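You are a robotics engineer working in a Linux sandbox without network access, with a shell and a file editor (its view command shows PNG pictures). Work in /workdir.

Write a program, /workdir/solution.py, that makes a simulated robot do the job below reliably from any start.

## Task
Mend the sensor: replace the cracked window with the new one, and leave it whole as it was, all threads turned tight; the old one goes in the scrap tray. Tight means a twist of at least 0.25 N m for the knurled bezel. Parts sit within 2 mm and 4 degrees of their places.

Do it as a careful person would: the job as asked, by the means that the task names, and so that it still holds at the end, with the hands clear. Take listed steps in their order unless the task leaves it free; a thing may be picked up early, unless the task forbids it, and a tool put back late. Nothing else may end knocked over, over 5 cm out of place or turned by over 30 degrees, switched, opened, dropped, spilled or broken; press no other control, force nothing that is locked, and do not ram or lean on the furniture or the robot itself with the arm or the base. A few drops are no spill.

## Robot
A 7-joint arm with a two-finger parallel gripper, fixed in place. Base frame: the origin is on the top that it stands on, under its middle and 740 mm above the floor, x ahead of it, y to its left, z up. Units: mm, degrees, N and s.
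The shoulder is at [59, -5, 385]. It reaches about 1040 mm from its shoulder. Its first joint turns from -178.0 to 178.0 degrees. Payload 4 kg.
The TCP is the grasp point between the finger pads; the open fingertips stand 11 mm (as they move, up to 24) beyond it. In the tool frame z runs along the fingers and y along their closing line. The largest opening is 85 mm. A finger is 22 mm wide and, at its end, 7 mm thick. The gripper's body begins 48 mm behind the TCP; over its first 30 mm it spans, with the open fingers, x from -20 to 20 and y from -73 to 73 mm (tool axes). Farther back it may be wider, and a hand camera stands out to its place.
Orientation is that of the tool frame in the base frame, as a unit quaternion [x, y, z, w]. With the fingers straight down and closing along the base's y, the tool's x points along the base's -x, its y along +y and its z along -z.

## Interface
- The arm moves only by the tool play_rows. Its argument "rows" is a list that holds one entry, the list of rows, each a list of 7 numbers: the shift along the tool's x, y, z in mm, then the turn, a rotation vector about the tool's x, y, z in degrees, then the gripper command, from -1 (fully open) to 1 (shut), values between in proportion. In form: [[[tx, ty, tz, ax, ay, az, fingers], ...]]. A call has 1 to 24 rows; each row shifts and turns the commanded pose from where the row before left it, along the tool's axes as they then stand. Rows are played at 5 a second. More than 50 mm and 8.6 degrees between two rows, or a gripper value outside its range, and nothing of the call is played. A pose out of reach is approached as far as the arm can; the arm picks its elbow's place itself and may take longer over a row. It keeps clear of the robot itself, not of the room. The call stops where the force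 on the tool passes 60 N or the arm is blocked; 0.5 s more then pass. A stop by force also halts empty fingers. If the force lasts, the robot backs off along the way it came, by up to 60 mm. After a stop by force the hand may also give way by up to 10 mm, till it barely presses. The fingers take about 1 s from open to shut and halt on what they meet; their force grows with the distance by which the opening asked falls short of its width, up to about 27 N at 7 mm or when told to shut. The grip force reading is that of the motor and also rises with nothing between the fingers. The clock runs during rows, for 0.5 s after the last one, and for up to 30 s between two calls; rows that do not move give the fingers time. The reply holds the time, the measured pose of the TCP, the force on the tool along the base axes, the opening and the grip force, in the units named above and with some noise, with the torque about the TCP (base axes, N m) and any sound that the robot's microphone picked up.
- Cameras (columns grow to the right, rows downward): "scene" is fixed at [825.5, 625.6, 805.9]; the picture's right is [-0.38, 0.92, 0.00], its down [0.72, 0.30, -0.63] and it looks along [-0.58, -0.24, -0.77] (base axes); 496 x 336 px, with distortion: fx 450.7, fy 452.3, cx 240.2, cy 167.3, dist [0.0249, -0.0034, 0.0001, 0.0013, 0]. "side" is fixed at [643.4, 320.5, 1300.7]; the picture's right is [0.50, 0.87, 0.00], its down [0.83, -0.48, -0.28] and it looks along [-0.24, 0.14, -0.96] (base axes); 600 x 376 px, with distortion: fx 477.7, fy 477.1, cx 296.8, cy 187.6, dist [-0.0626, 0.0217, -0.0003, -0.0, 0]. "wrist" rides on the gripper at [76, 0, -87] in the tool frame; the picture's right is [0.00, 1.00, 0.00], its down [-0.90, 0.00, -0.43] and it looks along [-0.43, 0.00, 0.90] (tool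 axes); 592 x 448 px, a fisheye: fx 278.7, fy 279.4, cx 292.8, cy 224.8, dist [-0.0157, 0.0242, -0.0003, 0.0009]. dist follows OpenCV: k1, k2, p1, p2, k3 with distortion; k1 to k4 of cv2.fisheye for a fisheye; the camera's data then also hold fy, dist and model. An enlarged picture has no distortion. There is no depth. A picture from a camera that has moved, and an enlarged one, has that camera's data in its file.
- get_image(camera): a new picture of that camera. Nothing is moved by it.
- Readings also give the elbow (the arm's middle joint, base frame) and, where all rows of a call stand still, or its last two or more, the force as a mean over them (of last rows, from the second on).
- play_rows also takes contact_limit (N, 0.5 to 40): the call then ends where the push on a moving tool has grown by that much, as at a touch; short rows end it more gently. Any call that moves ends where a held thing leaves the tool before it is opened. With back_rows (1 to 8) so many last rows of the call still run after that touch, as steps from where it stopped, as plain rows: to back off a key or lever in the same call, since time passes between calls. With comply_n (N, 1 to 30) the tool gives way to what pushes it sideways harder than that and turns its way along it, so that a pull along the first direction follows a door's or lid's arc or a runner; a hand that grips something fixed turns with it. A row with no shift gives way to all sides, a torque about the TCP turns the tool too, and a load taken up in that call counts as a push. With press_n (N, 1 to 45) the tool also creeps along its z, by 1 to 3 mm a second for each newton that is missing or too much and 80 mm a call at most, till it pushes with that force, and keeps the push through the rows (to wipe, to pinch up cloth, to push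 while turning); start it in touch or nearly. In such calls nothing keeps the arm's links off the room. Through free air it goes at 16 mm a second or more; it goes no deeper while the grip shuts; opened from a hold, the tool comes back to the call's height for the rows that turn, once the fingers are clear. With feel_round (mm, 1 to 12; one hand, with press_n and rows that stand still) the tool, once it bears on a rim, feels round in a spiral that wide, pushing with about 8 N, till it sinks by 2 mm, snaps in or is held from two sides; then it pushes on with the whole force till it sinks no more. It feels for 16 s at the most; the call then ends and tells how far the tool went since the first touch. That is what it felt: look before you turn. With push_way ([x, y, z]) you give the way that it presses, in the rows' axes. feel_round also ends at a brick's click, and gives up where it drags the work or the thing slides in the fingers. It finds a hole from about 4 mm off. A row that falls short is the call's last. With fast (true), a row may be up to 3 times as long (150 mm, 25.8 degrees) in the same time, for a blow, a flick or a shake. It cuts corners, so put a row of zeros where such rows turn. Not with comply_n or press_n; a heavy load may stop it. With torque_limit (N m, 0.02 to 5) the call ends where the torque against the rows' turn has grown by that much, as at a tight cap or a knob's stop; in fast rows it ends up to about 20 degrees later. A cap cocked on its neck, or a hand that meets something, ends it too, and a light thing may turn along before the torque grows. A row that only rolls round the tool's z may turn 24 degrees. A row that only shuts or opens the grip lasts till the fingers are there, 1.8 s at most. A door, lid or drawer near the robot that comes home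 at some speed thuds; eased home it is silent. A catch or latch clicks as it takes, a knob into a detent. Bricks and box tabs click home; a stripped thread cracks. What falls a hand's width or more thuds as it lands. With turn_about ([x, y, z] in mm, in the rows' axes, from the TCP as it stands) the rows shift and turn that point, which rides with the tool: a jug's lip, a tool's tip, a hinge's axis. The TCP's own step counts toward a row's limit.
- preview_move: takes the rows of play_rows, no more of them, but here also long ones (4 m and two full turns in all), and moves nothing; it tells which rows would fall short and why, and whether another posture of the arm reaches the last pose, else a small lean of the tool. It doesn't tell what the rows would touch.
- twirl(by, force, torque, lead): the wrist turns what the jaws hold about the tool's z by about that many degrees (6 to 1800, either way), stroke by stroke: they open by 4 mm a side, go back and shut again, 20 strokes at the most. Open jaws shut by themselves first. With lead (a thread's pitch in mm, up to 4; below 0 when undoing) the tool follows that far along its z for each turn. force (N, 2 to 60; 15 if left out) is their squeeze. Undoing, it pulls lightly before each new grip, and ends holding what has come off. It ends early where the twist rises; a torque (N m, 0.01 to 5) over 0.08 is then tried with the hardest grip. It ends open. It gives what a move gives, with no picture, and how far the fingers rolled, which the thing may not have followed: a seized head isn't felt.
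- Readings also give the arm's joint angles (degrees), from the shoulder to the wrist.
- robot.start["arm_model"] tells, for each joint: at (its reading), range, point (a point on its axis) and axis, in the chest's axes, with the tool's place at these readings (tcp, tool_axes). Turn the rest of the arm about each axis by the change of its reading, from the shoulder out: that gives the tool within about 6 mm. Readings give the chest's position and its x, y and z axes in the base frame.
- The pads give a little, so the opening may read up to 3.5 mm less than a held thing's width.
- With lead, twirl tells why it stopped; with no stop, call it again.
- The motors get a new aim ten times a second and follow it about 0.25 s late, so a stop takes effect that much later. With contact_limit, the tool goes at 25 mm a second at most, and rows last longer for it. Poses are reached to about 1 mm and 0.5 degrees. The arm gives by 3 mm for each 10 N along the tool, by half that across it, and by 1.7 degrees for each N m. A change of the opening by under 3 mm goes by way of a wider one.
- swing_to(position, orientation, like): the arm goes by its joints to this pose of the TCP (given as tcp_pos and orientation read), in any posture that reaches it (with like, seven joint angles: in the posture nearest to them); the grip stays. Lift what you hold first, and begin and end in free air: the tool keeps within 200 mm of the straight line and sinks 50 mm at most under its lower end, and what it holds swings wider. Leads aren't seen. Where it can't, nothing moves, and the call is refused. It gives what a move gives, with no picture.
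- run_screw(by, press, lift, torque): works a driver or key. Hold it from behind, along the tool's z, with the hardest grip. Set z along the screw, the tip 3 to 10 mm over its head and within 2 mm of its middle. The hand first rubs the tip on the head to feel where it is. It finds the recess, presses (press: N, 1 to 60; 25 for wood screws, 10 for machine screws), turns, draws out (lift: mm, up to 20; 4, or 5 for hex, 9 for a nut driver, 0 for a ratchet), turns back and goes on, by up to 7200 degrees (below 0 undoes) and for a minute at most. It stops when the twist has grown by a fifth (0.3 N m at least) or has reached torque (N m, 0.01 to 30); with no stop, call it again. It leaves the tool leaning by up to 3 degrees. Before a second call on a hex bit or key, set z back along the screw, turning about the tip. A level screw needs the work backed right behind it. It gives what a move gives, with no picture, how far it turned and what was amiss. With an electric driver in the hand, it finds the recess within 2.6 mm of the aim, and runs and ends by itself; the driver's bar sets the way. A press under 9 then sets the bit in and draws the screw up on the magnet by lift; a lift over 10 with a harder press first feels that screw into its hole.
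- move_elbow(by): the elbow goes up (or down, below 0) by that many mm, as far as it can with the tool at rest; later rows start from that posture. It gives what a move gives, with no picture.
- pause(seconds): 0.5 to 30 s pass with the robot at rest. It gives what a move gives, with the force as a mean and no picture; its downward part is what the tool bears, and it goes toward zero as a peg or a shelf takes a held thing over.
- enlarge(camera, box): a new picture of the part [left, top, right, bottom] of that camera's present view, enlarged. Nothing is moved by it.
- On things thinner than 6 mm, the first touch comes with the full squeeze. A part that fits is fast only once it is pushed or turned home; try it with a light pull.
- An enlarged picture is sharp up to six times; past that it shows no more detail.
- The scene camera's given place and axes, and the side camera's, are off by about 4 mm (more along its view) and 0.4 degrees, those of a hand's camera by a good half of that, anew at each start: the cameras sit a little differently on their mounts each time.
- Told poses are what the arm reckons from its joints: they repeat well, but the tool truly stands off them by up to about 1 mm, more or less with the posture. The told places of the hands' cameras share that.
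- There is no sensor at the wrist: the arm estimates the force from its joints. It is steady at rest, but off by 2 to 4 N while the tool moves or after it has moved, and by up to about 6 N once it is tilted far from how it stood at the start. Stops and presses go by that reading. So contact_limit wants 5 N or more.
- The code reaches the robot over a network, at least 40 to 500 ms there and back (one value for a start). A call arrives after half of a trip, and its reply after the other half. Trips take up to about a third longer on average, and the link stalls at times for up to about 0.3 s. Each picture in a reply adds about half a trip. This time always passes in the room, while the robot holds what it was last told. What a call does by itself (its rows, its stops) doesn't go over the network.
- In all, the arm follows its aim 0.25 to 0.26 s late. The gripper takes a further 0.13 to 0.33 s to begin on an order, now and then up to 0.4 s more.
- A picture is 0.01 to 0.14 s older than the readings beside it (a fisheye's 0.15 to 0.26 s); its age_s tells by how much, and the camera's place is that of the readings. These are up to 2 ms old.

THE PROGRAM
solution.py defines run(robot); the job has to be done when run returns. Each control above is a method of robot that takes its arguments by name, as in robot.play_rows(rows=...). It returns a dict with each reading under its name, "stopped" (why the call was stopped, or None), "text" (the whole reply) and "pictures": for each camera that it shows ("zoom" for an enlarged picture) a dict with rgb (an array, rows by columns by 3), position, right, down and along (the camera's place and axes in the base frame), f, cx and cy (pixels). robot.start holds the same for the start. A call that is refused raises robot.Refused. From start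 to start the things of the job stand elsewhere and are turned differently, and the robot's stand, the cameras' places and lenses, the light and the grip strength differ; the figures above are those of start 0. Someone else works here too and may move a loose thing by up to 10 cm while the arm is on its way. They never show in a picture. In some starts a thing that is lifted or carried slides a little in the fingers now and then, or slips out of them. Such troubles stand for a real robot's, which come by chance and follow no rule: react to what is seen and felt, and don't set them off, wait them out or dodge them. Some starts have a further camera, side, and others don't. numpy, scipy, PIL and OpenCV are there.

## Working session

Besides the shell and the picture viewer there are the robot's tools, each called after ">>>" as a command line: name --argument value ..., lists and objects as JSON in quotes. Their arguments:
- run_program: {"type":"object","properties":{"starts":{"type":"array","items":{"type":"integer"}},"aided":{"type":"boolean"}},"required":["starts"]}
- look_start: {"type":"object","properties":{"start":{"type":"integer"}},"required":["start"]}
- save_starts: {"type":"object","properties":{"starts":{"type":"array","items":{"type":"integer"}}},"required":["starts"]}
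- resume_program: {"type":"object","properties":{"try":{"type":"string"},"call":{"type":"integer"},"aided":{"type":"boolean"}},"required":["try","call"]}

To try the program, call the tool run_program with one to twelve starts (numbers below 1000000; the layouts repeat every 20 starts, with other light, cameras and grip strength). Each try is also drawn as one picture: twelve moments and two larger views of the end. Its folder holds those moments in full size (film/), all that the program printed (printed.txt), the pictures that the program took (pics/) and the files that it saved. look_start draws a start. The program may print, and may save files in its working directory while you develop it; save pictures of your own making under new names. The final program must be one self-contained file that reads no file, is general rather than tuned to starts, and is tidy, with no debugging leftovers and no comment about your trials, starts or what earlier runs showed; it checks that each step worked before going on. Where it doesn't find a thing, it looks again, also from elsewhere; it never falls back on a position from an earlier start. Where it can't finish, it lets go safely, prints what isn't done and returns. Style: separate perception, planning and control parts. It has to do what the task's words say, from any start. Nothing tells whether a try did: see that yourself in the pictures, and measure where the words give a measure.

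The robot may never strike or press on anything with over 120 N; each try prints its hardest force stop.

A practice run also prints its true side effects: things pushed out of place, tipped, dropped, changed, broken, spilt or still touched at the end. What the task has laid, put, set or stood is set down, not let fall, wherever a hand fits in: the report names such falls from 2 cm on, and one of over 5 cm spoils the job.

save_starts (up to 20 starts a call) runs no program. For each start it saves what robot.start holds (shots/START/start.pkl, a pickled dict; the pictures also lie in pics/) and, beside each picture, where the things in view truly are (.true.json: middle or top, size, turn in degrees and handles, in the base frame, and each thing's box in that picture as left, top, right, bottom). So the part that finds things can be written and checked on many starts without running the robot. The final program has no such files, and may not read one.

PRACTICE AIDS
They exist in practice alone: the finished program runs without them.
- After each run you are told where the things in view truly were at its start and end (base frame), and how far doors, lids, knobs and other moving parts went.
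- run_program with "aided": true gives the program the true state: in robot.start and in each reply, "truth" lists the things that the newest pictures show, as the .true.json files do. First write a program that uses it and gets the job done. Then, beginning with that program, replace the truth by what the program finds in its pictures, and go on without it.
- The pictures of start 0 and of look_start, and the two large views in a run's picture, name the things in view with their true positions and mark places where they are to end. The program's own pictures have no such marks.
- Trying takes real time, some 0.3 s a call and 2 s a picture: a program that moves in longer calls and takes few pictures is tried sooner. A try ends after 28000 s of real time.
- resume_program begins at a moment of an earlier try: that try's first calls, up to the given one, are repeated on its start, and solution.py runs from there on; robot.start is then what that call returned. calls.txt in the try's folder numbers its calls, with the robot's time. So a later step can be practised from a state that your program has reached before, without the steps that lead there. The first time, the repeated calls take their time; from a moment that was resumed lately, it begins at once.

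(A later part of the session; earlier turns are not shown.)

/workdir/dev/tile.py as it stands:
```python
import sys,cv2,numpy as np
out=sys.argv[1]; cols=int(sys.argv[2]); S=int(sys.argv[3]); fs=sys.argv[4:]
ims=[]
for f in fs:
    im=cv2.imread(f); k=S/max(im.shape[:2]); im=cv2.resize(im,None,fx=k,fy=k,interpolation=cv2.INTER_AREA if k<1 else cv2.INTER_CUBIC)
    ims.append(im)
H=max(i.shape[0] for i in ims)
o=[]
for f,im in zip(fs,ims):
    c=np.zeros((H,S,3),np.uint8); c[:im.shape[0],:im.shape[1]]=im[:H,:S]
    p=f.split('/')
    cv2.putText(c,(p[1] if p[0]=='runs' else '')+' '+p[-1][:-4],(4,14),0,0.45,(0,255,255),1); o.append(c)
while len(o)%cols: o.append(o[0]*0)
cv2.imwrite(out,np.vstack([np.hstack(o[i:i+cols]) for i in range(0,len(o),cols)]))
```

```bash
cd /workdir && sed -n 1,520p solution.py
```

```text
"""Replace the cracked window of a laser sensor.

The bezel is unscrewed and parked, the seal ring is parked, the cracked window
goes into the scrap tray, and then the new window, the seal ring and the bezel
go back on and the bezel is turned tight. Units: mm, degrees, N, N m.
"""
from dataclasses import dataclass, replace
from functools import cached_property

import cv2
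import numpy as np
from scipy import ndimage
from scipy.optimize import least_squares
from scipy.spatial.transform import Rotation

# ---------------------------------------------------------------------------
# Dimensions and shared types
# ---------------------------------------------------------------------------

UP = np.array([0.0, 0.0, 1.0])

SHOULDER = np.array([60.0, 0.0, 385.0])
UPPER_ARM, FOREARM, HAND_LENGTH = 420.8, 314.4, 309.5
FOLDED, STRETCHED = 243.0, 708.0  # least and greatest distance of the wrist from the shoulder
FULL_OPENING = 85.3
FINGER_HALF_WIDTH = 11.0

UNSEEN, TABLE, PALE, DARK, BLUE, RED, ORANGE = range(7)

TIGHT, TWIST_NOISE = 0.25, 0.04
THREAD_PITCH, THREAD_TURNS = 1.5, 3.0
THREAD_LENGTH = THREAD_PITCH * THREAD_TURNS
SENSOR_TIERS = ((32.0, 98.0), (64.0, 68.0), (110.0, 36.0))  # radius and greatest height within it
TRAY_LENGTH, TRAY_WIDTH, TRAY_HEIGHT, TRAY_FLOOR = 140.0, 110.0, 28.0, 4.0


@dataclass(frozen=True)
class Part:
    """A round part. Its edges are circles, each a height over its middle and a radius."""
    name: str
    colours: tuple
    width: float
    height: float
    rim: tuple      # the upper outer edge; the lower one mirrors it
    bores: tuple    # the inner edges
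    seat: float     # height of its middle when it is in place on the sensor
    grip: float     # how far over its foot the fingertips take it
    reversible: bool = False
    sunk: bool = False  # only its upper face shows


WINDOW = Part("new window", (PALE, RED), 34.0, 16.0, (7.8, 16.75),
              ((8.0, 13.45), (0.0, 0.0), (-8.0, 13.45)), 80.0, 7.5, reversible=True)
OLD_WINDOW = replace(WINDOW, name="cracked window")
SEAL = Part("seal ring", (BLUE,), 42.0, 12.0, (5.7, 21.0),
            ((6.0, 12.9), (0.8, 12.7), (-6.0, 18.5)), 88.0, 1.5)
BEZEL = Part("bezel", (DARK,), 54.0, 29.0, (14.2, 26.9),
             ((14.5, 16.4), (13.2, 15.6), (-14.5, 23.4)), 83.5, 4.0)
HEAD = replace(BEZEL, name="sensor", bores=((14.5, 16.4), (11.4, 15.2), (10.5, 12.9), (5.3, 12.7)))


@dataclass(frozen=True, eq=False)
class Place:
    """Where a part is: its middle, and its axis from foot to top."""
    centre: np.ndarray
    axis: np.ndarray

    @property
    def tilt(self):
        return np.degrees(np.arccos(np.clip(self.axis[2], -1, 1)))


def lowest(part, place):
    """Height of the lowest point of a part."""
    tilt = np.radians(place.tilt)
    return place.centre[2] - (part.height * abs(np.cos(tilt)) + part.width * np.sin(tilt)) / 2


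class Mishap(Exception):
    """A step went wrong in a way that looking and trying again may cure."""


class GiveUp(Exception):
    """The job cannot be finished."""


def point(xy, z):
    return np.array([xy[0], xy[1], z], float)


def unit(vector):
    return vector / np.maximum(np.linalg.norm(vector, axis=-1, keepdims=True), 1e-9)


def wrap(angle):
    return (angle + 180.0) % 360.0 - 180.0


def bearing(vector):
    return np.degrees(np.arctan2(vector[1], vector[0]))


def heading(angle):
    return np.array([np.cos(np.radians(angle)), np.sin(np.radians(angle)), 0.0])


def circle(radius, height, count):
    angles = np.linspace(0, 2 * np.pi, count, endpoint=False)
    return np.column_stack([radius * np.cos(angles), radius * np.sin(angles), np.full(count, height)])


def flat_distance(a, b):
    return np.linalg.norm(np.asarray(a)[..., :2] - np.asarray(b)[..., :2], axis=-1)


def azimuth(xy):
    """Direction in which the arm reaches out to a place."""
    return bearing(np.asarray(xy[:2]) - SHOULDER[:2])


def fingertip(opening):
    """How far the fingertips stand beyond the TCP at this opening."""
    return 0.935 * np.sqrt(57.15 ** 2 - (opening / 2 - 4.9) ** 2) - 29.2


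@dataclass(frozen=True, eq=False)
class Pose:
    """A tool pose, told relative to the vertical plane of the arm.

    With roll and lean at zero the fingers point down and the hand camera is
    on the side away from the base. Roll is counter-clockwise seen from above;
    lean points the fingers away from the base.
    """
    pos: np.ndarray
    roll: float = 0.0
    lean: float = 0.0

    @property
    def rot(self):
        turn = Rotation.from_euler("ZYZ", [azimuth(self.pos), -self.lean, self.roll], degrees=True)
        return turn * Rotation.from_euler("x", 180, degrees=True)

    def shifted(self, shift):
        return replace(self, pos=self.pos + shift)

    def at_height(self, z):
        return replace(self, pos=point(self.pos, z))


def blend(a, b, share):
    """The pose that lies this share of the way from a to b."""
    return Pose(a.pos + share * (b.pos - a.pos), a.roll + share * (b.roll - a.roll),
                a.lean + share * (b.lean - a.lean))


# ---------------------------------------------------------------------------
# Perception: what one picture shows
# ---------------------------------------------------------------------------

EDGE_DIRECTIONS = 12
EDGE_CONTRAST = 0.008
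CELL_PIXELS = 5


class View:
    """A picture together with the place and the lens of its camera."""

    def __init__(self, picture, shift=0.0, table_tint=None):
        self.picture = picture
        self.position = np.array(picture["position"], float) + shift
        self.axes = np.array([picture[key] for key in ("right", "down", "along")], float)
        self.rgb = np.asarray(picture["rgb"], np.float32)
        self.table_tint = self._commonest_green() if table_tint is None else table_tint

    def pixels(self, local):
        """Pixels of points that are given in the camera's own axes."""
        lens = self.picture
        across = np.maximum(np.linalg.norm(local[..., :2], axis=-1, keepdims=True), 1e-9)
        angle = np.arctan2(across, local[..., 2:])
        if lens.get("model") == "fisheye":
            spread, terms = angle, lens["dist"]
        else:
            spread, terms = np.tan(np.minimum(angle, 1.0)), lens.get("dist", ())[:2]
        spread = spread * (1 + sum(k * spread ** (2 * n + 2) for n, k in enumerate(terms)))
        focal = [lens["f"], lens.get("fy", lens["f"])]
        return local[..., :2] * spread / across * focal + [lens["cx"], lens["cy"]]

    def project(self, points):
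        return self.pixels((points - self.position) @ self.axes.T)

    def shift_by_pixels(self, place, shift):
        """The point, as high as the place, that shows so many pixels from it."""
        ray = place - self.position
        ray = ray / (ray @ self.axes[2]) + shift @ self.axes[:2] / self.picture["f"]
        return self.at_height(self.position + ray, place[2])

    def at_height(self, place, z):
        """The point at this height on the line of sight through a place."""
        ray = place - self.position
        return self.position + ray * (z - self.position[2]) / ray[2]

    def scale(self, place):
        """Pixels for each mm at a place."""
        return self.picture["f"] / np.linalg.norm(place - self.position)

    @cached_property
    def tint(self):
        """Green over red, green over blue and brightness, all as logarithms."""
        light = np.log(cv2.GaussianBlur(self.rgb, (0, 0), 0.7) + 8)
        red, green, blue = np.moveaxis(light, -1, 0)
        return np.stack([green - red, green - blue, green], axis=-1)

    def _commonest_green(self):
        tints = self.tint.reshape(-1, 3)
        tints = tints[(tints[:, 0] + tints[:, 1] > 0.16) & (tints[:, 2] > 4.2)]
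        counts, steps, _ = np.histogram2d(tints[:, 0], tints[:, 1], 32, [[0, 0.32], [0, 0.32]])
        peak = np.unravel_index(ndimage.gaussian_filter(counts, 1).argmax(), counts.shape)
        near = flat_distance(tints, steps[list(peak)] + 0.005) < 0.04
        return np.median(tints[near], axis=0) if near.sum() > 2000 else np.array([0.15, 0.11, 5.0])

    @cached_property
    def colours(self):
        """The colour class of each pixel, judged against the table top."""
        unred, unblue, bright = np.moveaxis(self.tint - self.table_tint, -1, 0)
        full_red, _, full_blue = np.moveaxis(self.rgb > 240, -1, 0)  # glare turns orange yellow and blue cyan
        tests = {UNSEEN: self.rgb.max(axis=-1) < 4,
                 TABLE: (np.hypot(unred, unblue) < 0.07) & (bright > -0.75),
                 ORANGE: (unred < -0.5) & (unblue > 0.2) & (bright > -1.4) | full_red & (unblue > 0.3),
                 RED: (unred < -0.5) & (unblue < 0.05),
                 BLUE: (unred > 0.05) & (unblue < -0.35) | full_blue & (unred > 0.1),
                 DARK: bright < -0.5}
        return np.select(list(tests.values()), list(tests), PALE).astype(np.uint8)

    def colours_at(self, points):
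        return sample(self.colours, self.project(points), order=0)

    @cached_property
    def glare(self):
        """1 where the picture is burnt out, so that no edge can show; else 0."""
        return cv2.erode(np.uint8(cv2.blur(self.rgb.min(axis=-1), (3, 3)) > 245), np.ones((5, 5), np.uint8))

    @cached_property
    def slopes(self):
        """Relative change of light for each pixel to the right and down, in its strongest colour."""
        light = np.log(cv2.GaussianBlur(self.rgb, (0, 0), 1.3) + 40)
        right, down = (cv2.Sobel(light, -1, *way, scale=1 / 8) for way in ((1, 0), (0, 1)))
        strongest = np.hypot(right, down).argmax(axis=-1)[..., None]
        return [np.take_along_axis(slope, strongest, -1)[..., 0] for slope in (right, down)]

    @cached_property
    def edge_cells(self):
        """For each direction, a coarse map of how plainly an edge runs across it."""
        normals = circle(1, 0, 2 * EDGE_DIRECTIONS)[:EDGE_DIRECTIONS, :2]
        reach = np.ones((2 * CELL_PIXELS - 1,) * 2, np.uint8)
        maps = [cv2.blur(plainness(*self.slopes, normal).astype(np.float32), (3, 3)) for normal in normals]
        return np.array([cv2.dilate(each, reach)[::CELL_PIXELS, ::CELL_PIXELS] for each in maps])


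def sample(image, pixels, order=1):
    return ndimage.map_coordinates(image, [pixels[..., 1], pixels[..., 0]], order=order)


def plainness(right, down, normal):
    """From 0 to 1: how plainly these slopes show an edge with this normal."""
    across = right * normal[..., 0] + down * normal[..., 1]
    along = down * normal[..., 0] - right * normal[..., 1]
    return across ** 2 / (across ** 2 + 6 * along ** 2 + EDGE_CONTRAST ** 2)


def frame_of(place, eye):
    """Axes of a part, with the first one toward the eye."""
    side = unit(np.cross(place.axis, eye - place.centre) + 1e-6)
    return np.array([np.cross(side, place.axis), side, place.axis])


def outline(part, place, view, spacing):
    """The edges of a part that a view can see.

    Gives points on them, told from the part's middle, the normals there in
    the picture, and the share of the part's girth that each point stands for.
    """
    frame = frame_of(place, view.position)
    eye = frame @ (view.position - place.centre)
    top, radius = part.rim
    rings = []
    for height in [np.copysign(top, eye[2])] if part.sunk else [top, -top]:
        ring = circle(radius, height, int(2 * np.pi * radius / spacing))
        rings.append(ring[((eye[2] - height) * height > 0) | (ring[:, 0] * eye[0] > radius ** 2)])
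    for height, bore in part.bores if abs(eye[2]) > part.height else ():
        ring = circle(bore, height, int(2 * np.pi * bore / spacing))
        for other_height, other_bore in part.bores:
            share = (other_height - height) / (eye[2] - height)
            if share > 0:
                ring = ring[flat_distance(ring + share * (eye - ring), (0, 0)) < other_bore]
        rings.append(ring)
    points = np.vstack(rings)
    ways = unit(np.cross(UP, points))
    if eye[0] > radius and not part.sunk:
        angle = np.degrees(np.arccos(radius / eye[0]))
        flanks = [radius * heading(side * angle) + height * UP
                  for side in (1, -1) for height in np.arange(-top, top, spacing)]
        points, ways = np.vstack([points, flanks]), np.vstack([ways, [UP] * len(flanks)])
    points, ways = points @ frame, ways @ frame
    steps = view.project(place.centre + points + ways) - view.project(place.centre + points)
    shares = np.linalg.norm(steps, axis=1) / view.scale(place.centre) * spacing / (np.pi * part.width)
    return points, unit(steps[:, ::-1] * [1, -1]), shares


def wall_points(part, place, view):
    """Points in the wall of a part, which show its colour from any side."""
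    top, radius = part.rim
    wall = np.vstack([circle(radius - 2, height, 12) for height in (1 - top, 0, top - 1)])
    return place.centre + wall @ frame_of(place, view.position)


def slide_over(part, guesses, view, radius):
    """Slide each guess over the picture to where it matches best; give the best ones first."""
    reach = int(radius * view.scale(guesses[0].centre) / CELL_PIXELS) + 1
    coloured = np.isin(view.colours, part.colours)[None, ::CELL_PIXELS, ::CELL_PIXELS]
    layers = np.concatenate([view.edge_cells, coloured])
    last = np.array(layers.shape[:0:-1]) - 1
    windows = np.lib.stride_tricks.sliding_window_view(
        np.pad(layers, [(0, 0), (reach, reach), (reach, reach)]), (2 * reach + 1,) * 2, (1, 2))
    found = []
    for guess in guesses:
        points, normals, shares = outline(part, guess, view, 3.0)
        wall = wall_points(part, guess, view)
        layer = np.rint(np.arctan2(normals[:, 1], normals[:, 0]) / np.pi * EDGE_DIRECTIONS)
        layer = np.append(layer.astype(int) % EDGE_DIRECTIONS, [EDGE_DIRECTIONS] * len(wall))
        cells = np.rint(view.project(np.vstack([guess.centre + points, wall])) / CELL_PIXELS)
        columns, rows = np.clip(cells, 0, last).astype(int).T
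        edges, colours = np.split(windows[layer, rows, columns], [len(points)])
        merits = 2.5 * np.tensordot(np.float32(shares / shares.sum()), edges, 1)
        _, merit, _, best = cv2.minMaxLoc(merits + np.minimum(colours.mean(axis=0), 0.7))
        centre = view.shift_by_pixels(guess.centre, CELL_PIXELS * (np.array(best) - reach))
        found.append((merit, Place(centre, guess.axis)))
    return [place for _, place in sorted(found, key=lambda entry: -entry[0])]


def nearest_edges(view, pixels, normals, reach, favour=0.3):
    """Where the best edge lies along each normal, in pixels, and how plain it is."""
    offsets = np.arange(-reach, reach, 0.25)
    lines = pixels[:, None] + offsets[:, None] * normals[:, None]
    aside = 3 * normals[:, None, ::-1] * [1, -1]
    right, down = (sample(slope, np.array([lines - aside, lines, lines + aside])).mean(axis=0)
                   for slope in view.slopes)
    plain = plainness(right, down, normals[:, None])
    strength = ndimage.gaussian_filter1d(np.hypot(right, down), 3, axis=1)
    crest = strength >= ndimage.maximum_filter1d(strength, 3, axis=1, mode="constant", cval=np.inf)
    best = (crest * plain * strength ** favour * (1 - 0.6 * (offsets / reach) ** 2)).argmax(axis=1)
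    return offsets[best], (crest * plain)[np.arange(len(pixels)), best]


def snap_to_edges(part, place, view):
    """Draw a rough place onto the edges in the picture; give it with its merit and support."""
    scale = view.scale(place.centre)
    for reach in (3.0, 2.5, 2.0, 1.4, 1.0, 0.7):
        points, normals, shares = outline(part, place, view, 1.5)
        pixels = view.project(place.centre + points)
        offsets, plain = nearest_edges(view, pixels, normals, max(reach * scale, 2.5), reach / 4)
        tilt_axes = frame_of(place, view.position)[:2] / part.rim[1]

        def misses(step):
            moved = place.centre + step[:3] + points + np.cross(step[3:] @ tilt_axes, points)
            miss = (((view.project(moved) - pixels) * normals).sum(axis=1) - offsets) / scale
            return np.append(miss * plain, 0.05 * step)

        step = least_squares(misses, np.zeros(5), loss="cauchy", f_scale=0.25 * reach, max_nfev=12).x
        place = Place(place.centre + step[:3], Rotation.from_rotvec(step[3:] @ tilt_axes).apply(place.axis))
    points, normals, shares = outline(part, place, view, 1.5)
    pixels = view.project(place.centre + points)
    _, plain = nearest_edges(view, pixels, normals, max(0.5 * scale, 2.0))
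    shares = shares * (1 - 0.4 * sample(view.glare, pixels, order=0))
    return place, shares @ (plain - 0.3), shares @ plain / shares.sum()


def fit_part(part, guesses, view, radius, held=False):
    """The place of the part in an enlarged view, or None.

    It is sought within a radius of each guess; the first guess is the likeliest.
    Unless it is held, it has to show its face or stand apart from other things.
    """
    rough = slide_over(part, guesses, view, radius)
    centred = [Place(view.at_height(rough[0].centre, guess.centre[2]), guess.axis) for guess in rough[30:]]
    likely = slide_over(part, rough[:30] + centred, view, 9.0)[:6 + len(guesses) // 100]
    if len(guesses) > 1:
        likely += slide_over(part, guesses[:1], view, radius)
    fits = [snap_to_edges(part, place, view) for place in [guesses[0], *likely]]
    fits = [fit for fit in fits if held or shows_face(fit[0], view) or bare_share(part, fit[0], view) > 0.75]
    if not fits:
        return None
    place = max(fits, key=lambda fit: fit[1])[0]
    fits.append(snap_to_edges(part, Place(place.centre, -place.axis), view))
    place, _, support = max(fits, key=lambda fit: fit[1])
    coloured = np.isin(view.colours_at(wall_points(part, place, view)), part.colours).mean()
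    if support < 0.52 or coloured < (0.55 if support < 0.7 else 0.4):
        return None
    if part.sunk and abs(place.centre[2] - part.seat) < 5:  # a face alone tells its distance poorly
        place = Place(view.at_height(place.centre, part.seat), place.axis)
    return Place(place.centre, -place.axis) if part.reversible and place.axis[2] < 0 else place


def as_seen_at(part, place):
    """The part as it shows at a place: a window in the sensor is sunk in its socket."""
    return replace(part, sunk=part.reversible and abs(place.centre[2] - part.seat) < 5)


def resting_guesses(part, near, view):
    """The ways in which a part can lie on the table, on the line of sight through a place."""
    flat, on_edge = (view.at_height(near, size / 2) for size in (part.height, part.width))
    return [Place(flat, UP), Place(flat, -UP)] + [Place(on_edge, axis) for axis in circle(1, 0, 36)]


def tumbled_guesses(near, view):
    """Any attitude at any height up to the top of the sensor, on the line of sight through a place."""
    axes = np.vstack([circle(np.sin(tilt), np.cos(tilt), 1 + int(24 * np.sin(tilt)))
                      for tilt in np.linspace(0, np.pi, 13)])
    axes = [axis for axis in axes if shows_face(Place(near, axis), view)]
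    return [Place(view.at_height(near, z), axis) for z in range(8, 130, 10) for axis in axes]


def shows_face(place, view):
    """Whether a view sees the round face of a part; from the side it looks like any block."""
    return abs(place.axis @ unit(view.position - place.centre)) > 0.2


def bare_share(part, place, view):
    """How much of what surrounds a part in a view is bare table or tray."""
    return np.isin(view.colours_at(place.centre + circle(part.width / 2 + 20, 0, 24)), (TABLE, ORANGE)).mean()


def glares(part, place, view):
    """Whether the picture is burnt out over much of a part's place."""
    face = np.vstack([circle(share * part.width / 2, part.height / 2, 16) for share in (0.3, 0.6, 0.9)])
    return sample(view.glare, view.project(place.centre + face), order=0).mean() > 0.2


def windows_like(place, view):
    """The windows that an upturned glass may belong to: by its cracks one of them, both if it glares."""
    step = 0.15
    across = np.mgrid[-11.5:11.5:step, -11.5:11.5:step].T
    glass = view.project(place.centre + WINDOW.height / 2 * UP + across @ np.eye(2, 3))
    within = np.linalg.norm(across, axis=-1) < 11.5
    colours = sample(view.colours, glass, order=0)[within]
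    if np.isin(colours, (DARK, BLUE, TABLE)).mean() > 0.4:
        return []
    lines = ndimage.white_tophat(sample(view.tint[..., 2], glass), size=int(1.8 / step)) > 0.25
    if lines[within].sum() * step ** 2 > 5.0:
        return [OLD_WINDOW]
    return [WINDOW] if (colours == RED).mean() > 0.4 else [WINDOW, OLD_WINDOW]


# ---------------------------------------------------------------------------
# Perception: the table top as wide pictures show it
# ---------------------------------------------------------------------------

MAP_STEP = 4.0
MAP_CORNER = np.array([-500.0, -1100.0])
MAP = np.moveaxis(np.mgrid[0:400, 0:550], 0, -1) * MAP_STEP @ np.eye(2, 3) + point(MAP_CORNER, 0)


def ring_share(mask, inner, outer):
    """For each map cell, the share of a ring round it that the mask covers."""
    reach = int(outer / MAP_STEP)
    distance = np.hypot(*np.mgrid[-reach:reach + 1, -reach:reach + 1]) * MAP_STEP
    ring = (distance >= inner) & (distance <= outer)
    return cv2.filter2D(mask.astype(np.float32), -1, ring / ring.sum())


def likely_places(part, view):
    """Places at which the colours of a wide view suggest the part, the likeliest first."""
    radius = part.width / 2
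    if part is HEAD:
        height = part.seat + part.height / 2
        marks = [((DARK,), 19, 28, 0.7), ((RED, PALE), 0, 13, 0.7), ((BLUE,), 10, 16, 0.3),
                 ((BLUE,), 35, 110, 2.0), ((TABLE,), 90, 130, 0.5), ((TABLE,), 0, 26, -1.0)]
    else:
        height = part.height
        marks = [(part.colours, 0.5 * radius, radius, 1.0), ((TABLE,), radius + 14, radius + 30, 0.5),
                 (part.colours, radius + 14, radius + 30, -1.0)]
        if RED in part.colours:
            marks += [((RED,), 0, 10, 0.4), ((RED,), 20, 40, -1.0)]
    colours = view.colours_at(MAP + height * UP)
    body, *others = (weight * ring_share(np.isin(colours, kinds), inner, outer)
                     for kinds, inner, outer, weight in marks)
    score = body + sum(others)
    peaks = (score == ndimage.maximum_filter(score, 15)) & (score > 0.45) & (body > 0.05)
    places = MAP[peaks][np.argsort(-score[peaks])] + height * UP
    return [place for rank, place in enumerate(places) if (flat_distance(places[:rank], place) > 20).all()]


@dataclass(frozen=True, eq=False)
class Tray:
    centre: np.ndarray
    yaw: float

    def margin(self, points):
        """How far these points lie inside its outline."""
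        offsets = points - self.centre
        return np.minimum(TRAY_LENGTH / 2 - np.abs(offsets @ heading(self.yaw)),
                          TRAY_WIDTH / 2 - np.abs(offsets @ heading(self.yaw + 90)))


def find_tray(view):
    """The orange scrap tray, if a wide view shows most of it; else None."""
    share = ring_share(view.colours_at(MAP) == ORANGE, 0, TRAY_WIDTH / 2)
    nearby = np.moveaxis(np.mgrid[-45:46, -45:46], 0, -1) * MAP_STEP @ np.eye(2, 3)
    cells = nearby + MAP.reshape(-1, 3)[share.argmax()]
    colours = view.colours_at(cells + 0.75 * TRAY_HEIGHT * UP)
    orange, table = 1.0 * (colours == ORANGE), 1.0 * (colours == TABLE)
    fits = []
    for yaw in range(0, 180, 5):
        margin = Tray(np.zeros(3), yaw).margin(nearby)
        inside, around = 1.0 * (margin > 0), 0.5 * ((margin <= 0) & (margin > -16))
        score = cv2.filter2D(orange, -1, inside - around) - cv2.filter2D(table, -1, 2 * inside - around)
        fits.append((score.max(), Tray(cells.reshape(-1, 3)[score.argmax()], yaw)))
    tray = max(fits, key=lambda fit: fit[0])[1]
    inside = tray.margin(cells) > 0
    return tray if orange[inside].mean() > 0.6 and table[inside].mean() < 0.08 else None
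```

```bash
cd /workdir && P=runs/080_start2124/pics; Q=runs/081_start2134/pics; R=runs/081_start2137/pics; python3 dev/tile.py dev/retries.png 6 260 $P/205_zoom.png $P/209_zoom.png $P/228_wrist.png $P/229_zoom.png $P/240_zoom.png $P/246_zoom.png $Q/184_zoom.png $Q/189_zoom.png $Q/204_wrist.png $Q/206_wrist.png $Q/215_zoom.png $Q/223_zoom.png $R/158_wrist.png $R/162_zoom.png $R/180_wrist.png $R/183_wrist.png $R/192_zoom.png $R/200_zoom.png
```

```text
(no output)
```

View /workdir/dev/retries.png

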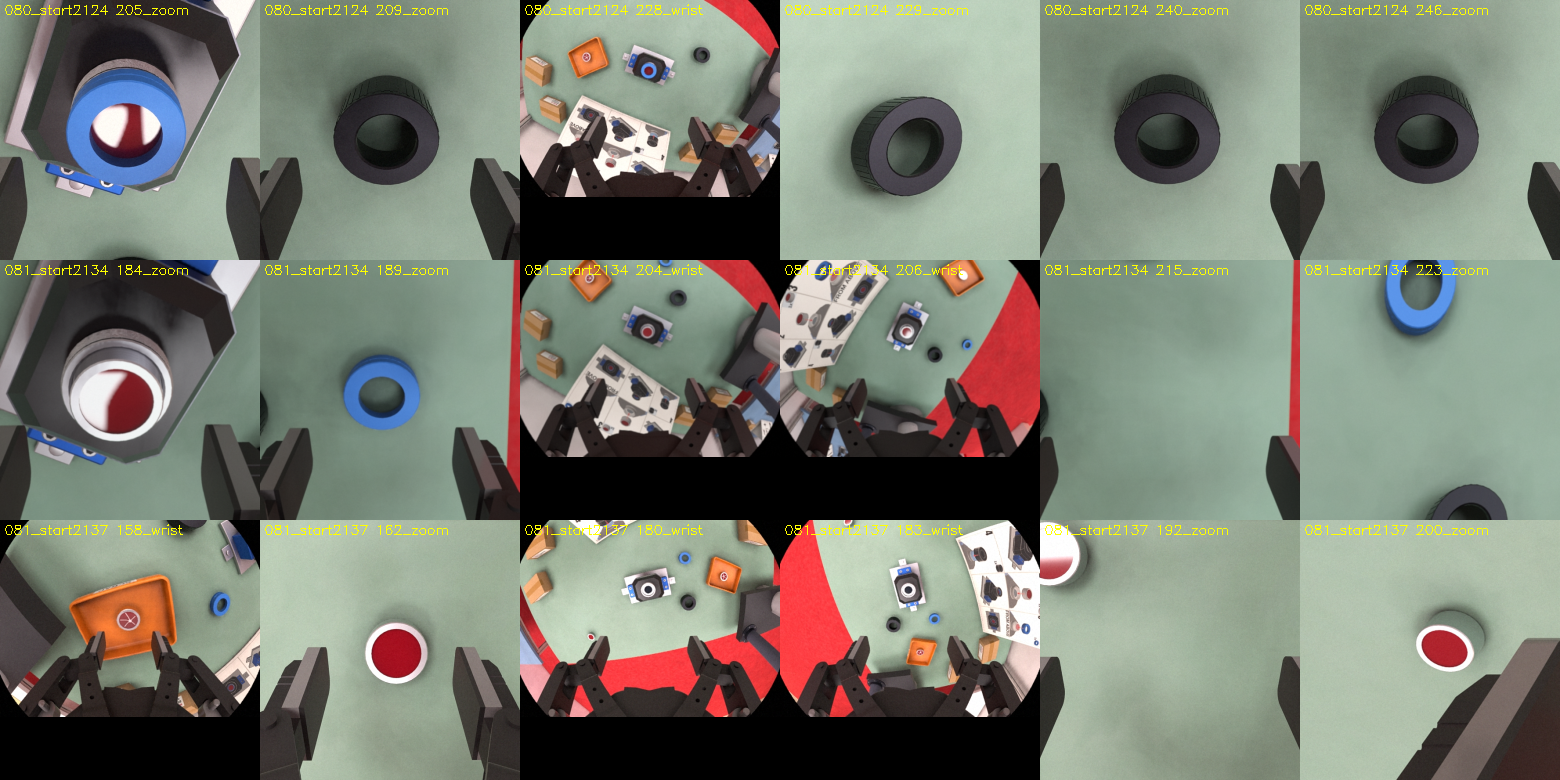

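```bash
cd /workdir && sed -n 520,1060p solution.py
```

```text
def height_limits(views):
    """For each map cell, how high things there can be at most.

    A point behind which a camera sees the table top is free, and so is all
    that lies over it.
    """
    tops = np.full(MAP.shape[:2], 280.0)
    unknown = np.ones(tops.shape, bool)
    for z in (0, 10, 20, 30, 45, 60, 80, 100, 125, 150, 180, 210, 240):
        free = np.zeros_like(unknown)
        free[unknown] = np.any([view.colours_at(MAP[unknown] + z * UP) == TABLE for view in views], axis=0)
        free = ndimage.binary_opening(free | ~unknown, np.ones((3, 3))) & unknown
        tops[free] = z
        unknown &= ~free
    return tops


# ---------------------------------------------------------------------------
# Perception: taking pictures
# ---------------------------------------------------------------------------

class Eyes:
    """Takes pictures and finds parts in them; moves nothing."""

    def __init__(self, robot, arm):
        self.robot, self.arm = robot, arm
        self.latest = {name: View(picture) for name, picture in robot.start["pictures"].items()}
        self.fixed_cameras = [name for name in self.latest if name != "wrist"]
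        wrist, back = self.latest["wrist"], arm.rot.inv()
        self.mount, self.mount_axes = back.apply(wrist.position - arm.pos), back.apply(wrist.axes)
        self.mount_error = np.zeros(3)

    def _shift(self, camera):
        return self.arm.rot.apply(self.mount_error) if camera == "wrist" else 0.0

    def wide(self, camera="wrist"):
        picture = self.robot.get_image(camera=camera)["pictures"][camera]
        self.latest[camera] = View(picture, self._shift(camera))
        return self.latest[camera]

    def close(self, centre, radius, camera="wrist"):
        """An enlarged view of all within a radius of a point, or None if that is out of sight."""
        wide = self.latest[camera]
        if camera == "wrist":
            local = self.mount_axes @ (self.arm.rot.inv().apply(centre - self.arm.pos) - self.mount)
        else:
            local = wide.axes @ (centre - wide.position)
        size, middle = np.array(wide.rgb.shape[1::-1]), wide.pixels(local)
        if (middle < 0).any() or (middle > size).any():
            return None
        half = min(round(wide.picture["f"] * radius / np.linalg.norm(local)), size.min() // 2)
        middle = np.clip(np.rint(middle), half, size - half)
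        box = [int(edge) for edge in (*(middle - half), *(middle + half))]
        picture = self.robot.enlarge(camera=camera, box=box)["pictures"]["zoom"]
        return View(picture, self._shift(camera), wide.table_tint)

    def measure(self, part, expected):
        """The place of a part that lies within a few mm of the expected one, or None."""
        view = self.close(expected.centre, 45.0)
        return view and fit_part(as_seen_at(part, expected), [expected], view, 10.0)

    def sight(self, part, near, camera="wrist"):
        """The place of a part that lies near a point in any attitude, or None; and the view."""
        view = self.close(near.centre, 65.0, camera)
        if view is None:
            return None, None
        if part is HEAD:
            return fit_part(part, [near], view, 40.0), view
        guesses = [near] + resting_guesses(part, near.centre, view)
        place = fit_part(as_seen_at(part, near), guesses, view, 40.0)
        if place is None or not lies_square(part, place, view):
            place = fit_part(part, tumbled_guesses(near.centre, view), view, 40.0) or place
        return place, view

    def in_hand(self, part, expected):
        """The place of the held part in the tool's axes, given the expected one, or None."""
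        pos, rot = self.arm.pos, self.arm.rot
        centre = pos + rot.apply(expected.centre)
        view = self.close(centre, 50.0)
        guesses = [Place(view.at_height(centre, centre[2] + sag),
                         (rot * Rotation.from_euler("y", swivel, degrees=True)).apply(expected.axis))
                   for sag in (0, -5, -10, 5) for swivel in sorted(range(-50, 51, 10), key=abs)]
        place = fit_part(part, guesses, view, 20.0, held=True)
        return place and Place(rot.inv().apply(place.centre - pos), rot.inv().apply(place.axis))

    def calibrate(self, sightings):
        """Learn how the hand camera sits from sightings of the closed sensor, each a tool turn and a
        point; give the middle of the bezel and the worst disagreement."""
        terms = np.vstack([np.hstack([np.eye(3, 2), -rot.as_matrix()]) for rot, _ in sightings])
        seen = np.concatenate([centre - HEAD.seat * UP for _, centre in sightings])
        answer = np.linalg.lstsq(terms, seen, rcond=None)[0]
        self.mount_error = self.mount_error + answer[2:]
        return point(answer, HEAD.seat), np.abs(terms @ answer - seen).max()


def lies_square(part, place, view):
    """Whether a part lies flat or on edge on the table, or flat at the height of its seat."""
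    slack = 0.025 * np.linalg.norm(place.centre - view.position)
    if place.tilt < 5 and abs(place.centre[2] - part.seat) < slack:
        return True
    return abs((place.tilt + 45) % 90 - 45) < 5 and abs(lowest(part, place)) < slack


def lies_on_table(part, place, view):
    """Whether a part lies low amid bare table; from close by, where glare may hide that, less will do."""
    bare = bare_share(part, place, view)
    if np.linalg.norm(place.centre - view.position) < 220:
        return bare > 0 or lies_square(part, place, view)
    return bare > 0.2 and lowest(part, place) < TRAY_HEIGHT + 25


# ---------------------------------------------------------------------------
# Planning: reach, grasps, free places and routes
# ---------------------------------------------------------------------------

HOVER = 50.0
FINGER_ROOM = 18.0
TRAVEL_HEIGHTS = (140.0, 200.0, 260.0, 320.0)
LOOKOUT_HEIGHT = 340.0
LEAN_IN, LEAN_OUT = -30.0, 60.0
NEAREST_SPOT = 345.0  # nearer to the shoulder, the robot's own stand hems the hand in


def shoulder_to_wrist(pose):
    return pose.pos - pose.rot.apply(HAND_LENGTH * UP) - SHOULDER


def posture(pose):
    """Joint angles that reach a pose with the elbow up, or None if it is out of reach."""
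    wrist = shoulder_to_wrist(pose)
    span = np.linalg.norm(wrist)
    if not FOLDED + 15 < span < STRETCHED:
        return None
    elbow = np.degrees(np.arccos((span ** 2 - UPPER_ARM ** 2 - FOREARM ** 2) / (2 * UPPER_ARM * FOREARM)))
    shoulder = np.degrees(np.arccos(wrist[2] / span)
                          - np.arccos((UPPER_ARM ** 2 + span ** 2 - FOREARM ** 2) / (2 * UPPER_ARM * span)))
    bend = 180 - shoulder - elbow - pose.lean
    joints = [azimuth(pose.pos), shoulder, 0, elbow, 0, bend, pose.roll]
    return [float(joint) for joint in joints] if abs(bend) < 112 else None


def within_reach(pose):
    """The pose, with the least change of lean that lets the arm reach it."""
    for change in sorted(range(-60, 61, 3), key=abs):
        leaned = replace(pose, lean=pose.lean + change)
        if posture(leaned):
            return leaned
    raise Mishap("a place is out of reach")


def roll_apart(start, goal):
    """Poses between two others that keep the roll apart from a large change of lean, lest the wrist flip."""
    if abs(start.lean - goal.lean) < 20:
        return []
    upright, leaned = sorted((start, goal), key=lambda pose: abs(pose.lean))
    return [replace(upright, roll=leaned.roll)]


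def way_along(corners):
    return [blend(*leg, share) for leg in zip(corners, corners[1:]) for share in np.linspace(0, 1, 25)]


def bridge(start, goal, height):
    """The corners of a way at this height, leaning out only so far that the arm never folds up fully."""
    least_span = min(FOLDED + 7, np.linalg.norm(shoulder_to_wrist(start)) - 0.5)
    raised = [end.at_height(max(height, end.pos[2])) for end in (start, goal)]
    for most_lean in np.arange(LEAN_OUT, LEAN_IN, -5):
        up, over = (within_reach(replace(end, lean=min(end.lean, most_lean))) for end in raised)
        corners = [up, *roll_apart(up, over), over]
        way = way_along([start, *corners, goal])
        if all(np.linalg.norm(shoulder_to_wrist(pose)) > least_span for pose in way):
            break
    return corners


def can_work_at(pose):
    return bool(posture(pose) and posture(pose.shifted(HOVER * UP)))


def hand_points(opening):
    """Points on the underside of the hand, in the tool's axes."""
    half, tip = opening / 2, fingertip(opening)
    finger = [(half, tip), (half + 7, tip), (half + 20, tip - 25), (min(half + 32, 73), -38), (68, -62)]
    return np.vstack([[(x, side * y, z) for y, z in finger for side in (1, -1) for x in (-11, 0, 11)],
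                      [(x, y, -68) for x in (55, 80, 105) for y in (-25, 0, 25)],
                      circle(20, -48, 4), *(circle(46, z, 8) for z in (-100, -170, -240, -310))])


def grasp_pose(part, place, roll=0.0, lean=0.0):
    """The tool pose in which the fingers take a part across its width."""
    foot = lowest(part, place)
    level = min((0.0, TRAY_FLOOR, part.seat - part.height / 2), key=lambda z: abs(z - foot))
    rise = level - foot if abs(level - foot) < 2.0 or foot < 0 else 0.0
    depth = part.height / 2 - part.grip
    if lean or 8 < place.tilt < 172:
        depth = max(depth, 5.0)
    along = Pose(place.centre, roll, lean).rot.apply(UP)
    tips = place.centre + rise * UP + depth * along
    tips[2] = max(tips[2], foot + rise + 1.5 + FINGER_HALF_WIDTH * abs(np.sin(np.radians(lean))))
    return Pose(tips - fingertip(part.width) * along, roll, lean)


def pose_for(held, centre, lean):
    """The tool pose that brings the middle of the held part to a point."""
    return Pose(centre - Pose(centre, 0.0, lean).rot.apply(held.centre), 0.0, lean)


def landing_pose(part, held, spot, lean):
    """The tool pose in which the held part, or else a fingertip, comes down on a spot."""
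    pose = pose_for(held, spot, lean)
    corners = [(x, 0, fingertip(part.width)) for x in (FINGER_HALF_WIDTH, -FINGER_HALF_WIDTH)]
    tips = pose.pos + pose.rot.apply(corners)
    low = min(lowest(part, Place(spot, pose.rot.apply(held.axis))), *tips[:, 2])
    return pose.shifted((spot[2] - low) * UP)


def least_lean(part, held, spot):
    """The least lean with which the held part can be carried over a spot and set down on it."""
    for lean in sorted(range(-30, 49, 3), key=abs):
        pose = landing_pose(part, held, spot, lean)
        if posture(pose.shifted(-12 * UP)) and posture(pose.at_height(TRAVEL_HEIGHTS[0])):
            return lean
    raise GiveUp(f"the place for the {part.name} is out of reach")


def upright_lean(held):
    """The lean of the tool at which the held part is upright."""
    return np.degrees(np.arctan2(held.axis[0], -held.axis[2]))


def resting_lean(held):
    """The lean at which the held part can be set down, upright if that can be reached."""
    lean = upright_lean(held)
    if not LEAN_IN - 12 < lean < LEAN_OUT + 12:
        lean = (lean - LEAN_IN) % 90 + LEAN_IN
    return 0.0 if abs(lean) < 3 else float(np.clip(lean, LEAN_IN, LEAN_OUT))


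class Workspace:
    """A map of how high things stand on the table, and the plans that depend on it."""

    MARGINS = ((0, 20.0), (8, 4.0), (24, 1.0))  # distance kept and the cost of each point within it

    def __init__(self, tops, sensor, tray, meets_body):
        self.sensor, self.meets_body = sensor, meets_body
        distance = flat_distance(MAP, sensor)
        self.tops = np.minimum(tops, np.select([distance < radius for radius, _ in SENSOR_TIERS],
                                               [top for _, top in SENSOR_TIERS], np.inf))
        if tray:
            self.tops[tray.margin(MAP) > -12] = TRAY_HEIGHT
            self.tops[tray.margin(MAP) > 12] = TRAY_FLOOR
        self.layers = self._widened(self.tops)

    def _widened(self, tops):
        sizes = [(2 * int(margin / MAP_STEP) + 1,) * 2 for margin, _ in self.MARGINS]
        return [cv2.dilate(tops, cv2.getStructuringElement(cv2.MORPH_ELLIPSE, size)) for size in sizes]

    def _without(self, part, place):
        own = flat_distance(MAP, place.centre) < part.width / 2 + 6
        return np.where(own & (self.tops < 150), 0.0, self.tops)

    def vacate(self, part, place):
        self.tops = self._without(part, place)
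        self.layers = self._widened(self.tops)

    def mark(self, part, centre):
        covered = flat_distance(MAP, centre) < part.width / 2
        self.tops[covered] = np.maximum(self.tops[covered], part.height)
        self.layers = self._widened(self.tops)

    def crowding(self, pose, opening, layers=None):
        """How near the hand comes to things in a pose; zero if it is well clear."""
        points = pose.pos + pose.rot.apply(hand_points(opening))
        cells = ((points[:, :2] - MAP_CORNER) / MAP_STEP)[:, ::-1]
        return sum(cost * (sample(tops, cells, order=0) > np.maximum(points[:, 2], 0)).sum()
                   for tops, (_, cost) in zip(layers or self.layers, self.MARGINS))

    def is_open(self, part, poses, layers):
        """Whether the hand can take or leave a part in each of these poses."""
        opening = part.width + FINGER_ROOM
        return (all(can_work_at(pose) and not self.crowding(pose, opening, layers) for pose in poses)
                and not any(self.meets_body(pose) for pose in poses))

    def grasp(self, part, place):
        """The reachable grasp of a part that keeps the hand clearest of other things."""
        if 20 < place.tilt < 160:
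            across = bearing(place.axis) - azimuth(place.centre)
            turns = [(wrap(across + flip), lean) for flip in (0, 180) for lean in range(-10, 21, 5)]
        else:
            turns = [(roll, 0) for roll in range(-150, 151, 15)] + [(0, lean) for lean in range(-30, 61, 5)]
        layers = self._widened(self._without(part, place))
        poses = [grasp_pose(part, place, roll, lean) for roll, lean in turns if abs(roll) < 170]
        poses = [pose for pose in poses if can_work_at(pose)
                 and self.crowding(pose.at_height(TRAVEL_HEIGHTS[0]), FULL_OPENING, layers) < 100]
        poses.sort(key=lambda pose: self.crowding(pose, part.width + FINGER_ROOM, layers)
                   + 0.02 * abs(pose.roll) + (12 + 0.1 * abs(pose.lean)) * bool(pose.lean))
        for pose in poses:
            if not self.meets_body(pose):
                return pose
        raise Mishap(f"the hand cannot get at the {part.name}")

    def quarter_turn(self, part, place):
        """A grasp, and a lean to set down with, that tip a part toward upright where it lies; or None."""
        outward = heading(azimuth(place.centre))
        facing = place.axis @ outward
        if lowest(part, place) > 3 or (place.tilt < 172 and abs(facing) < 0.985):
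            return None
        way = -1 if facing < -0.5 else 1
        taken = replace(place, centre=place.centre + 3 * way * outward)
        poses = [grasp_pose(part, taken, 0.0, lean) for lean in (LEAN_IN, LEAN_OUT)[::way]]
        if self.is_open(part, poses, [self._without(part, place)]):
            return poses[0], poses[1].lean
        return None

    def free_spot(self, part, leans):
        """A clear spot, at best between the sensor and the base, where the hand can work with these leans."""
        room = ndimage.distance_transform_edt(self.tops == 0)[::2, ::2] * MAP_STEP
        usable = (room > 50) & (flat_distance(MAP[::2, ::2], SHOULDER) > NEAREST_SPOT)
        spots, room = MAP[::2, ::2][usable], room[usable]
        best = self.sensor - 170 * heading(azimuth(self.sensor))
        spots = spots[np.argsort(flat_distance(spots, best) - 1.5 * np.minimum(room, 80))]
        for layers in (self.layers, self.layers[:-1]):
            for spot in spots:
                outward = heading(azimuth(spot))
                poses = [grasp_pose(part, Place(spot + shift * outward, UP), 0.0, lean)
                         for lean in leans for shift in (-10, 10)]
                if self.is_open(part, poses, layers):
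                    return spot
        raise Mishap(f"there is no free spot for the {part.name}")

    def route(self, start, goal):
        """Poses that lead from the start to the goal, as low as things on the way allow."""
        if flat_distance(start.pos, goal.pos) < 12 and abs(start.roll - goal.roll) < 20:
            if abs(start.lean - goal.lean) < 10 or abs(start.pos[2] - goal.pos[2]) < HOVER:
                return [goal]
        allowed = max(self.crowding(end, FULL_OPENING) for end in (start, goal))
        for height in TRAVEL_HEIGHTS:
            corners = bridge(start, goal, height)
            if all(self.crowding(pose, FULL_OPENING) <= min(allowed, 19) for pose in way_along(corners)):
                break
        return [*corners, goal]


# ---------------------------------------------------------------------------
# Control: the arm and the gripper
# ---------------------------------------------------------------------------

def step_between(pos, rot, pose):
    """The shift and the turn, in the tool's axes, that lead from a place and an attitude to a pose."""
    back = rot.inv()
    return back.apply(pose.pos - pos).round(1), (back * pose.rot).as_rotvec(degrees=True).round(1)


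class Arm:
    """Moves the tool to absolute poses and keeps the newest readings."""

    ROWS_PER_CALL = 24
    TOUCH_FORCE = 7.0

    def __init__(self, robot):
        self.robot = robot
        self.reading = robot.start
        self.fingers = -1.0
        self.held_width = None
        self._aim_at_measured()

    @property
    def pos(self):
        return np.array(self.reading["tcp_pos"], float)

    @property
    def rot(self):
        return Rotation.from_quat(self.reading["orientation"])

    @property
    def opening(self):
        return self.reading["grip_width"]

    @property
    def wrist_flipped(self):
        """Whether the wrist has turned over, which leaves it little room to roll."""
        twist, bend = self.reading["joint angles"][4:6]
        return abs(twist) > 90 and abs(bend) > 15

    def _aim_at_measured(self):
        local = Rotation.from_euler("z", -azimuth(self.pos), degrees=True) * self.rot
        along = local.apply(UP)
        lean = np.degrees(np.arctan2(along[0], -along[2]))
        roll = bearing((Rotation.from_euler("y", lean, degrees=True) * local).apply([1, 0, 0]))
        wrist = self.reading["joint angles"][6]
        self.aim = Pose(self.pos, wrist + wrap(roll - wrist), lean)
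        self.sent_pos, self.sent_rot = self.pos, self.rot

    def _row_to(self, pose):
        """The row that leads from the sum of all earlier rows to a pose."""
        shift, turn = step_between(self.sent_pos, self.sent_rot, pose)
        if abs(turn[2]) > 8.0:
            turn[:2] = 0.0
        self.sent_pos = self.sent_pos + self.sent_rot.apply(shift)
        self.sent_rot = self.sent_rot * Rotation.from_rotvec(turn, degrees=True)
        self.aim = pose
        return [*shift.tolist(), *turn.tolist(), self.fingers]

    def _play(self, poses, **limits):
        """Play one row for each pose; give the reason if the arm stopped on the way."""
        for first in range(0, len(poses), self.ROWS_PER_CALL):
            start = self.aim
            rows = [self._row_to(pose) for pose in poses[first:first + self.ROWS_PER_CALL]]
            self.reading = self.robot.play_rows(rows=[rows], **limits)
            stopped = self.reading["stopped"]
            fell_short = "out of reach" in self.reading["text"]
            if stopped and "row's line" in stopped:
                way = self.aim.pos - start.pos
                self.aim = blend(start, self.aim, (self.pos - start.pos) @ way / max(way @ way, 1e-9))
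                self.sent_pos = self.aim.pos
            elif stopped or fell_short:
                self._aim_at_measured()
            if self.held_width and self.opening < self.held_width - 6:
                self.held_width = None
                raise Mishap("a part slipped out of the fingers")
            if fell_short:
                raise Mishap("a pose was out of reach")
            if stopped:
                return stopped
        return None

    @staticmethod
    def _line(start, goal, step, turn, eased=False):
        """Poses from the start to the goal, at most so many mm and degrees apart."""
        angle = (abs(goal.roll - start.roll) + abs(goal.lean - start.lean)
                 + 1.4 * abs(wrap(azimuth(goal.pos) - azimuth(start.pos))))
        rows = max(np.linalg.norm(goal.pos - start.pos) / step, angle / turn) * (1.5 if eased else 1)
        shares = np.linspace(0, 1, max(int(np.ceil(rows)), 1) + 1)[1:]
        if eased:
            shares = shares ** 2 * (3 - 2 * shares)
        return [blend(start, goal, share) for share in shares]

    def meets_body(self, pose):
        """Whether the arm would meet the robot's own body in coming down to a pose; moves nothing."""
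        way = [blend(self.aim, pose.shifted(HOVER * UP), share) for share in np.linspace(0, 1, 5)] + [pose]
        rows = [[*np.concatenate(step_between(a.pos, a.rot, b)).tolist(), self.fingers]
                for a, b in zip(way, way[1:])]
        return "robot's body" in self.robot.preview_move(rows=[rows])["text"]

    def move(self, *goals):
        """Go through free air, straight from one pose to the next, and come to rest."""
        step = 25.0 if self.held_width else 40.0
        poses = [pose for start, goal in zip((self.aim, *goals), goals)
                 for pose in self._line(start, goal, step, 7.5, eased=True)]
        stopped = self._play(poses + [goals[-1]])
        if stopped:
            raise Mishap(f"the arm was {stopped}")

    def feel(self, height, step=3.0, force=TOUCH_FORCE):
        """Go slowly up or down to a height; tell whether something was met on the way."""
        stopped = self._play(self._line(self.aim, self.aim.at_height(height), step, 4.0), contact_limit=force)
        held_back = not stopped and abs(self.pos[2] - height) > 2.5
        if held_back:
            self._play([self.aim.at_height(self.pos[2])])
        return bool(stopped or held_back)

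    def roll_to(self, roll, pitch=0.0, turn=20.0, **limits):
        """Turn about the tool's axis, following a thread of this pitch; tell whether a limit ended it."""
        goal = replace(self.aim.shifted((roll - self.aim.roll) / 360 * pitch * UP), roll=roll)
        return bool(self._play([self.aim, *self._line(self.aim, goal, 5.0, turn), goal], **limits))

    def rest(self, rows):
        self._play([self.aim] * rows)

    def settle(self, tolerance=0.35):
        """Take out what the tool is off its aim at the end of a move."""
        for _ in range(4):
            miss = self.pos - self.aim.pos
            if np.linalg.norm(miss * [1, 1, 0.5]) < tolerance:
                break
            self.sent_pos = self.sent_pos + 0.7 * miss
            self.rest(1)

    def swing(self, goal, joints=None):
        """Go to a pose by the joints; if joint angles are given, into the posture nearest to them."""
        like = {"like": joints} if joints else {}
        try:
            self.reading = self.robot.swing_to(position=goal.pos.tolist(),
                                               orientation=goal.rot.as_quat().tolist(), **like)
            self._aim_at_measured()
        except self.robot.Refused:
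            pass
        self.move(goal)

    def raise_elbow(self):
        """Bring the elbow back up if rolling the wrist has swung it aside."""
        if abs(self.reading["joint angles"][2]) > 20:
            self.reading = self.robot.move_elbow(by=300.0)

    def twists(self, count):
        """So many readings, at rest and from now on, of the torque about the upright."""
        readings = [self.reading] + [self.robot.pause(seconds=0.5) for _ in range(count - 1)]
        return np.array([reading["torque"][2] for reading in readings])

    def open(self, width=FULL_OPENING):
        self.held_width = None
        self.fingers = float(np.clip(1 - 2 * width / FULL_OPENING, -1, 1))
        self.rest(2)

    def shut_on(self, width):
        """Shut the fingers with full force on something of this width."""
        self.fingers = 1.0
        self.rest(3)
        if not -4.0 < self.opening - width < 2.5:
            self.open(width + FINGER_ROOM)
            raise Mishap("the fingers did not get hold of the part")
        self.held_width = width


# ---------------------------------------------------------------------------
# The job: finding things
# ---------------------------------------------------------------------------

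class Scout:
    """Moves the hand camera about and keeps track of where things are."""

    def __init__(self, arm, eyes):
        self.arm, self.eyes = arm, eyes
        self.sensor = self.tray = self.space = None
        self.places = {}
        self.false_leads = []

    def travel(self, goal):
        """Go to a pose, and arrive with the arm in its usual posture."""
        self._right_wrist()
        self._go(goal)
        if self._right_wrist():
            self._go(goal)
        self.arm.raise_elbow()

    def _go(self, goal):
        self.arm.move(*(self.space.route(self.arm.aim, goal) if self.space else [goal]))

    def _right_wrist(self):
```

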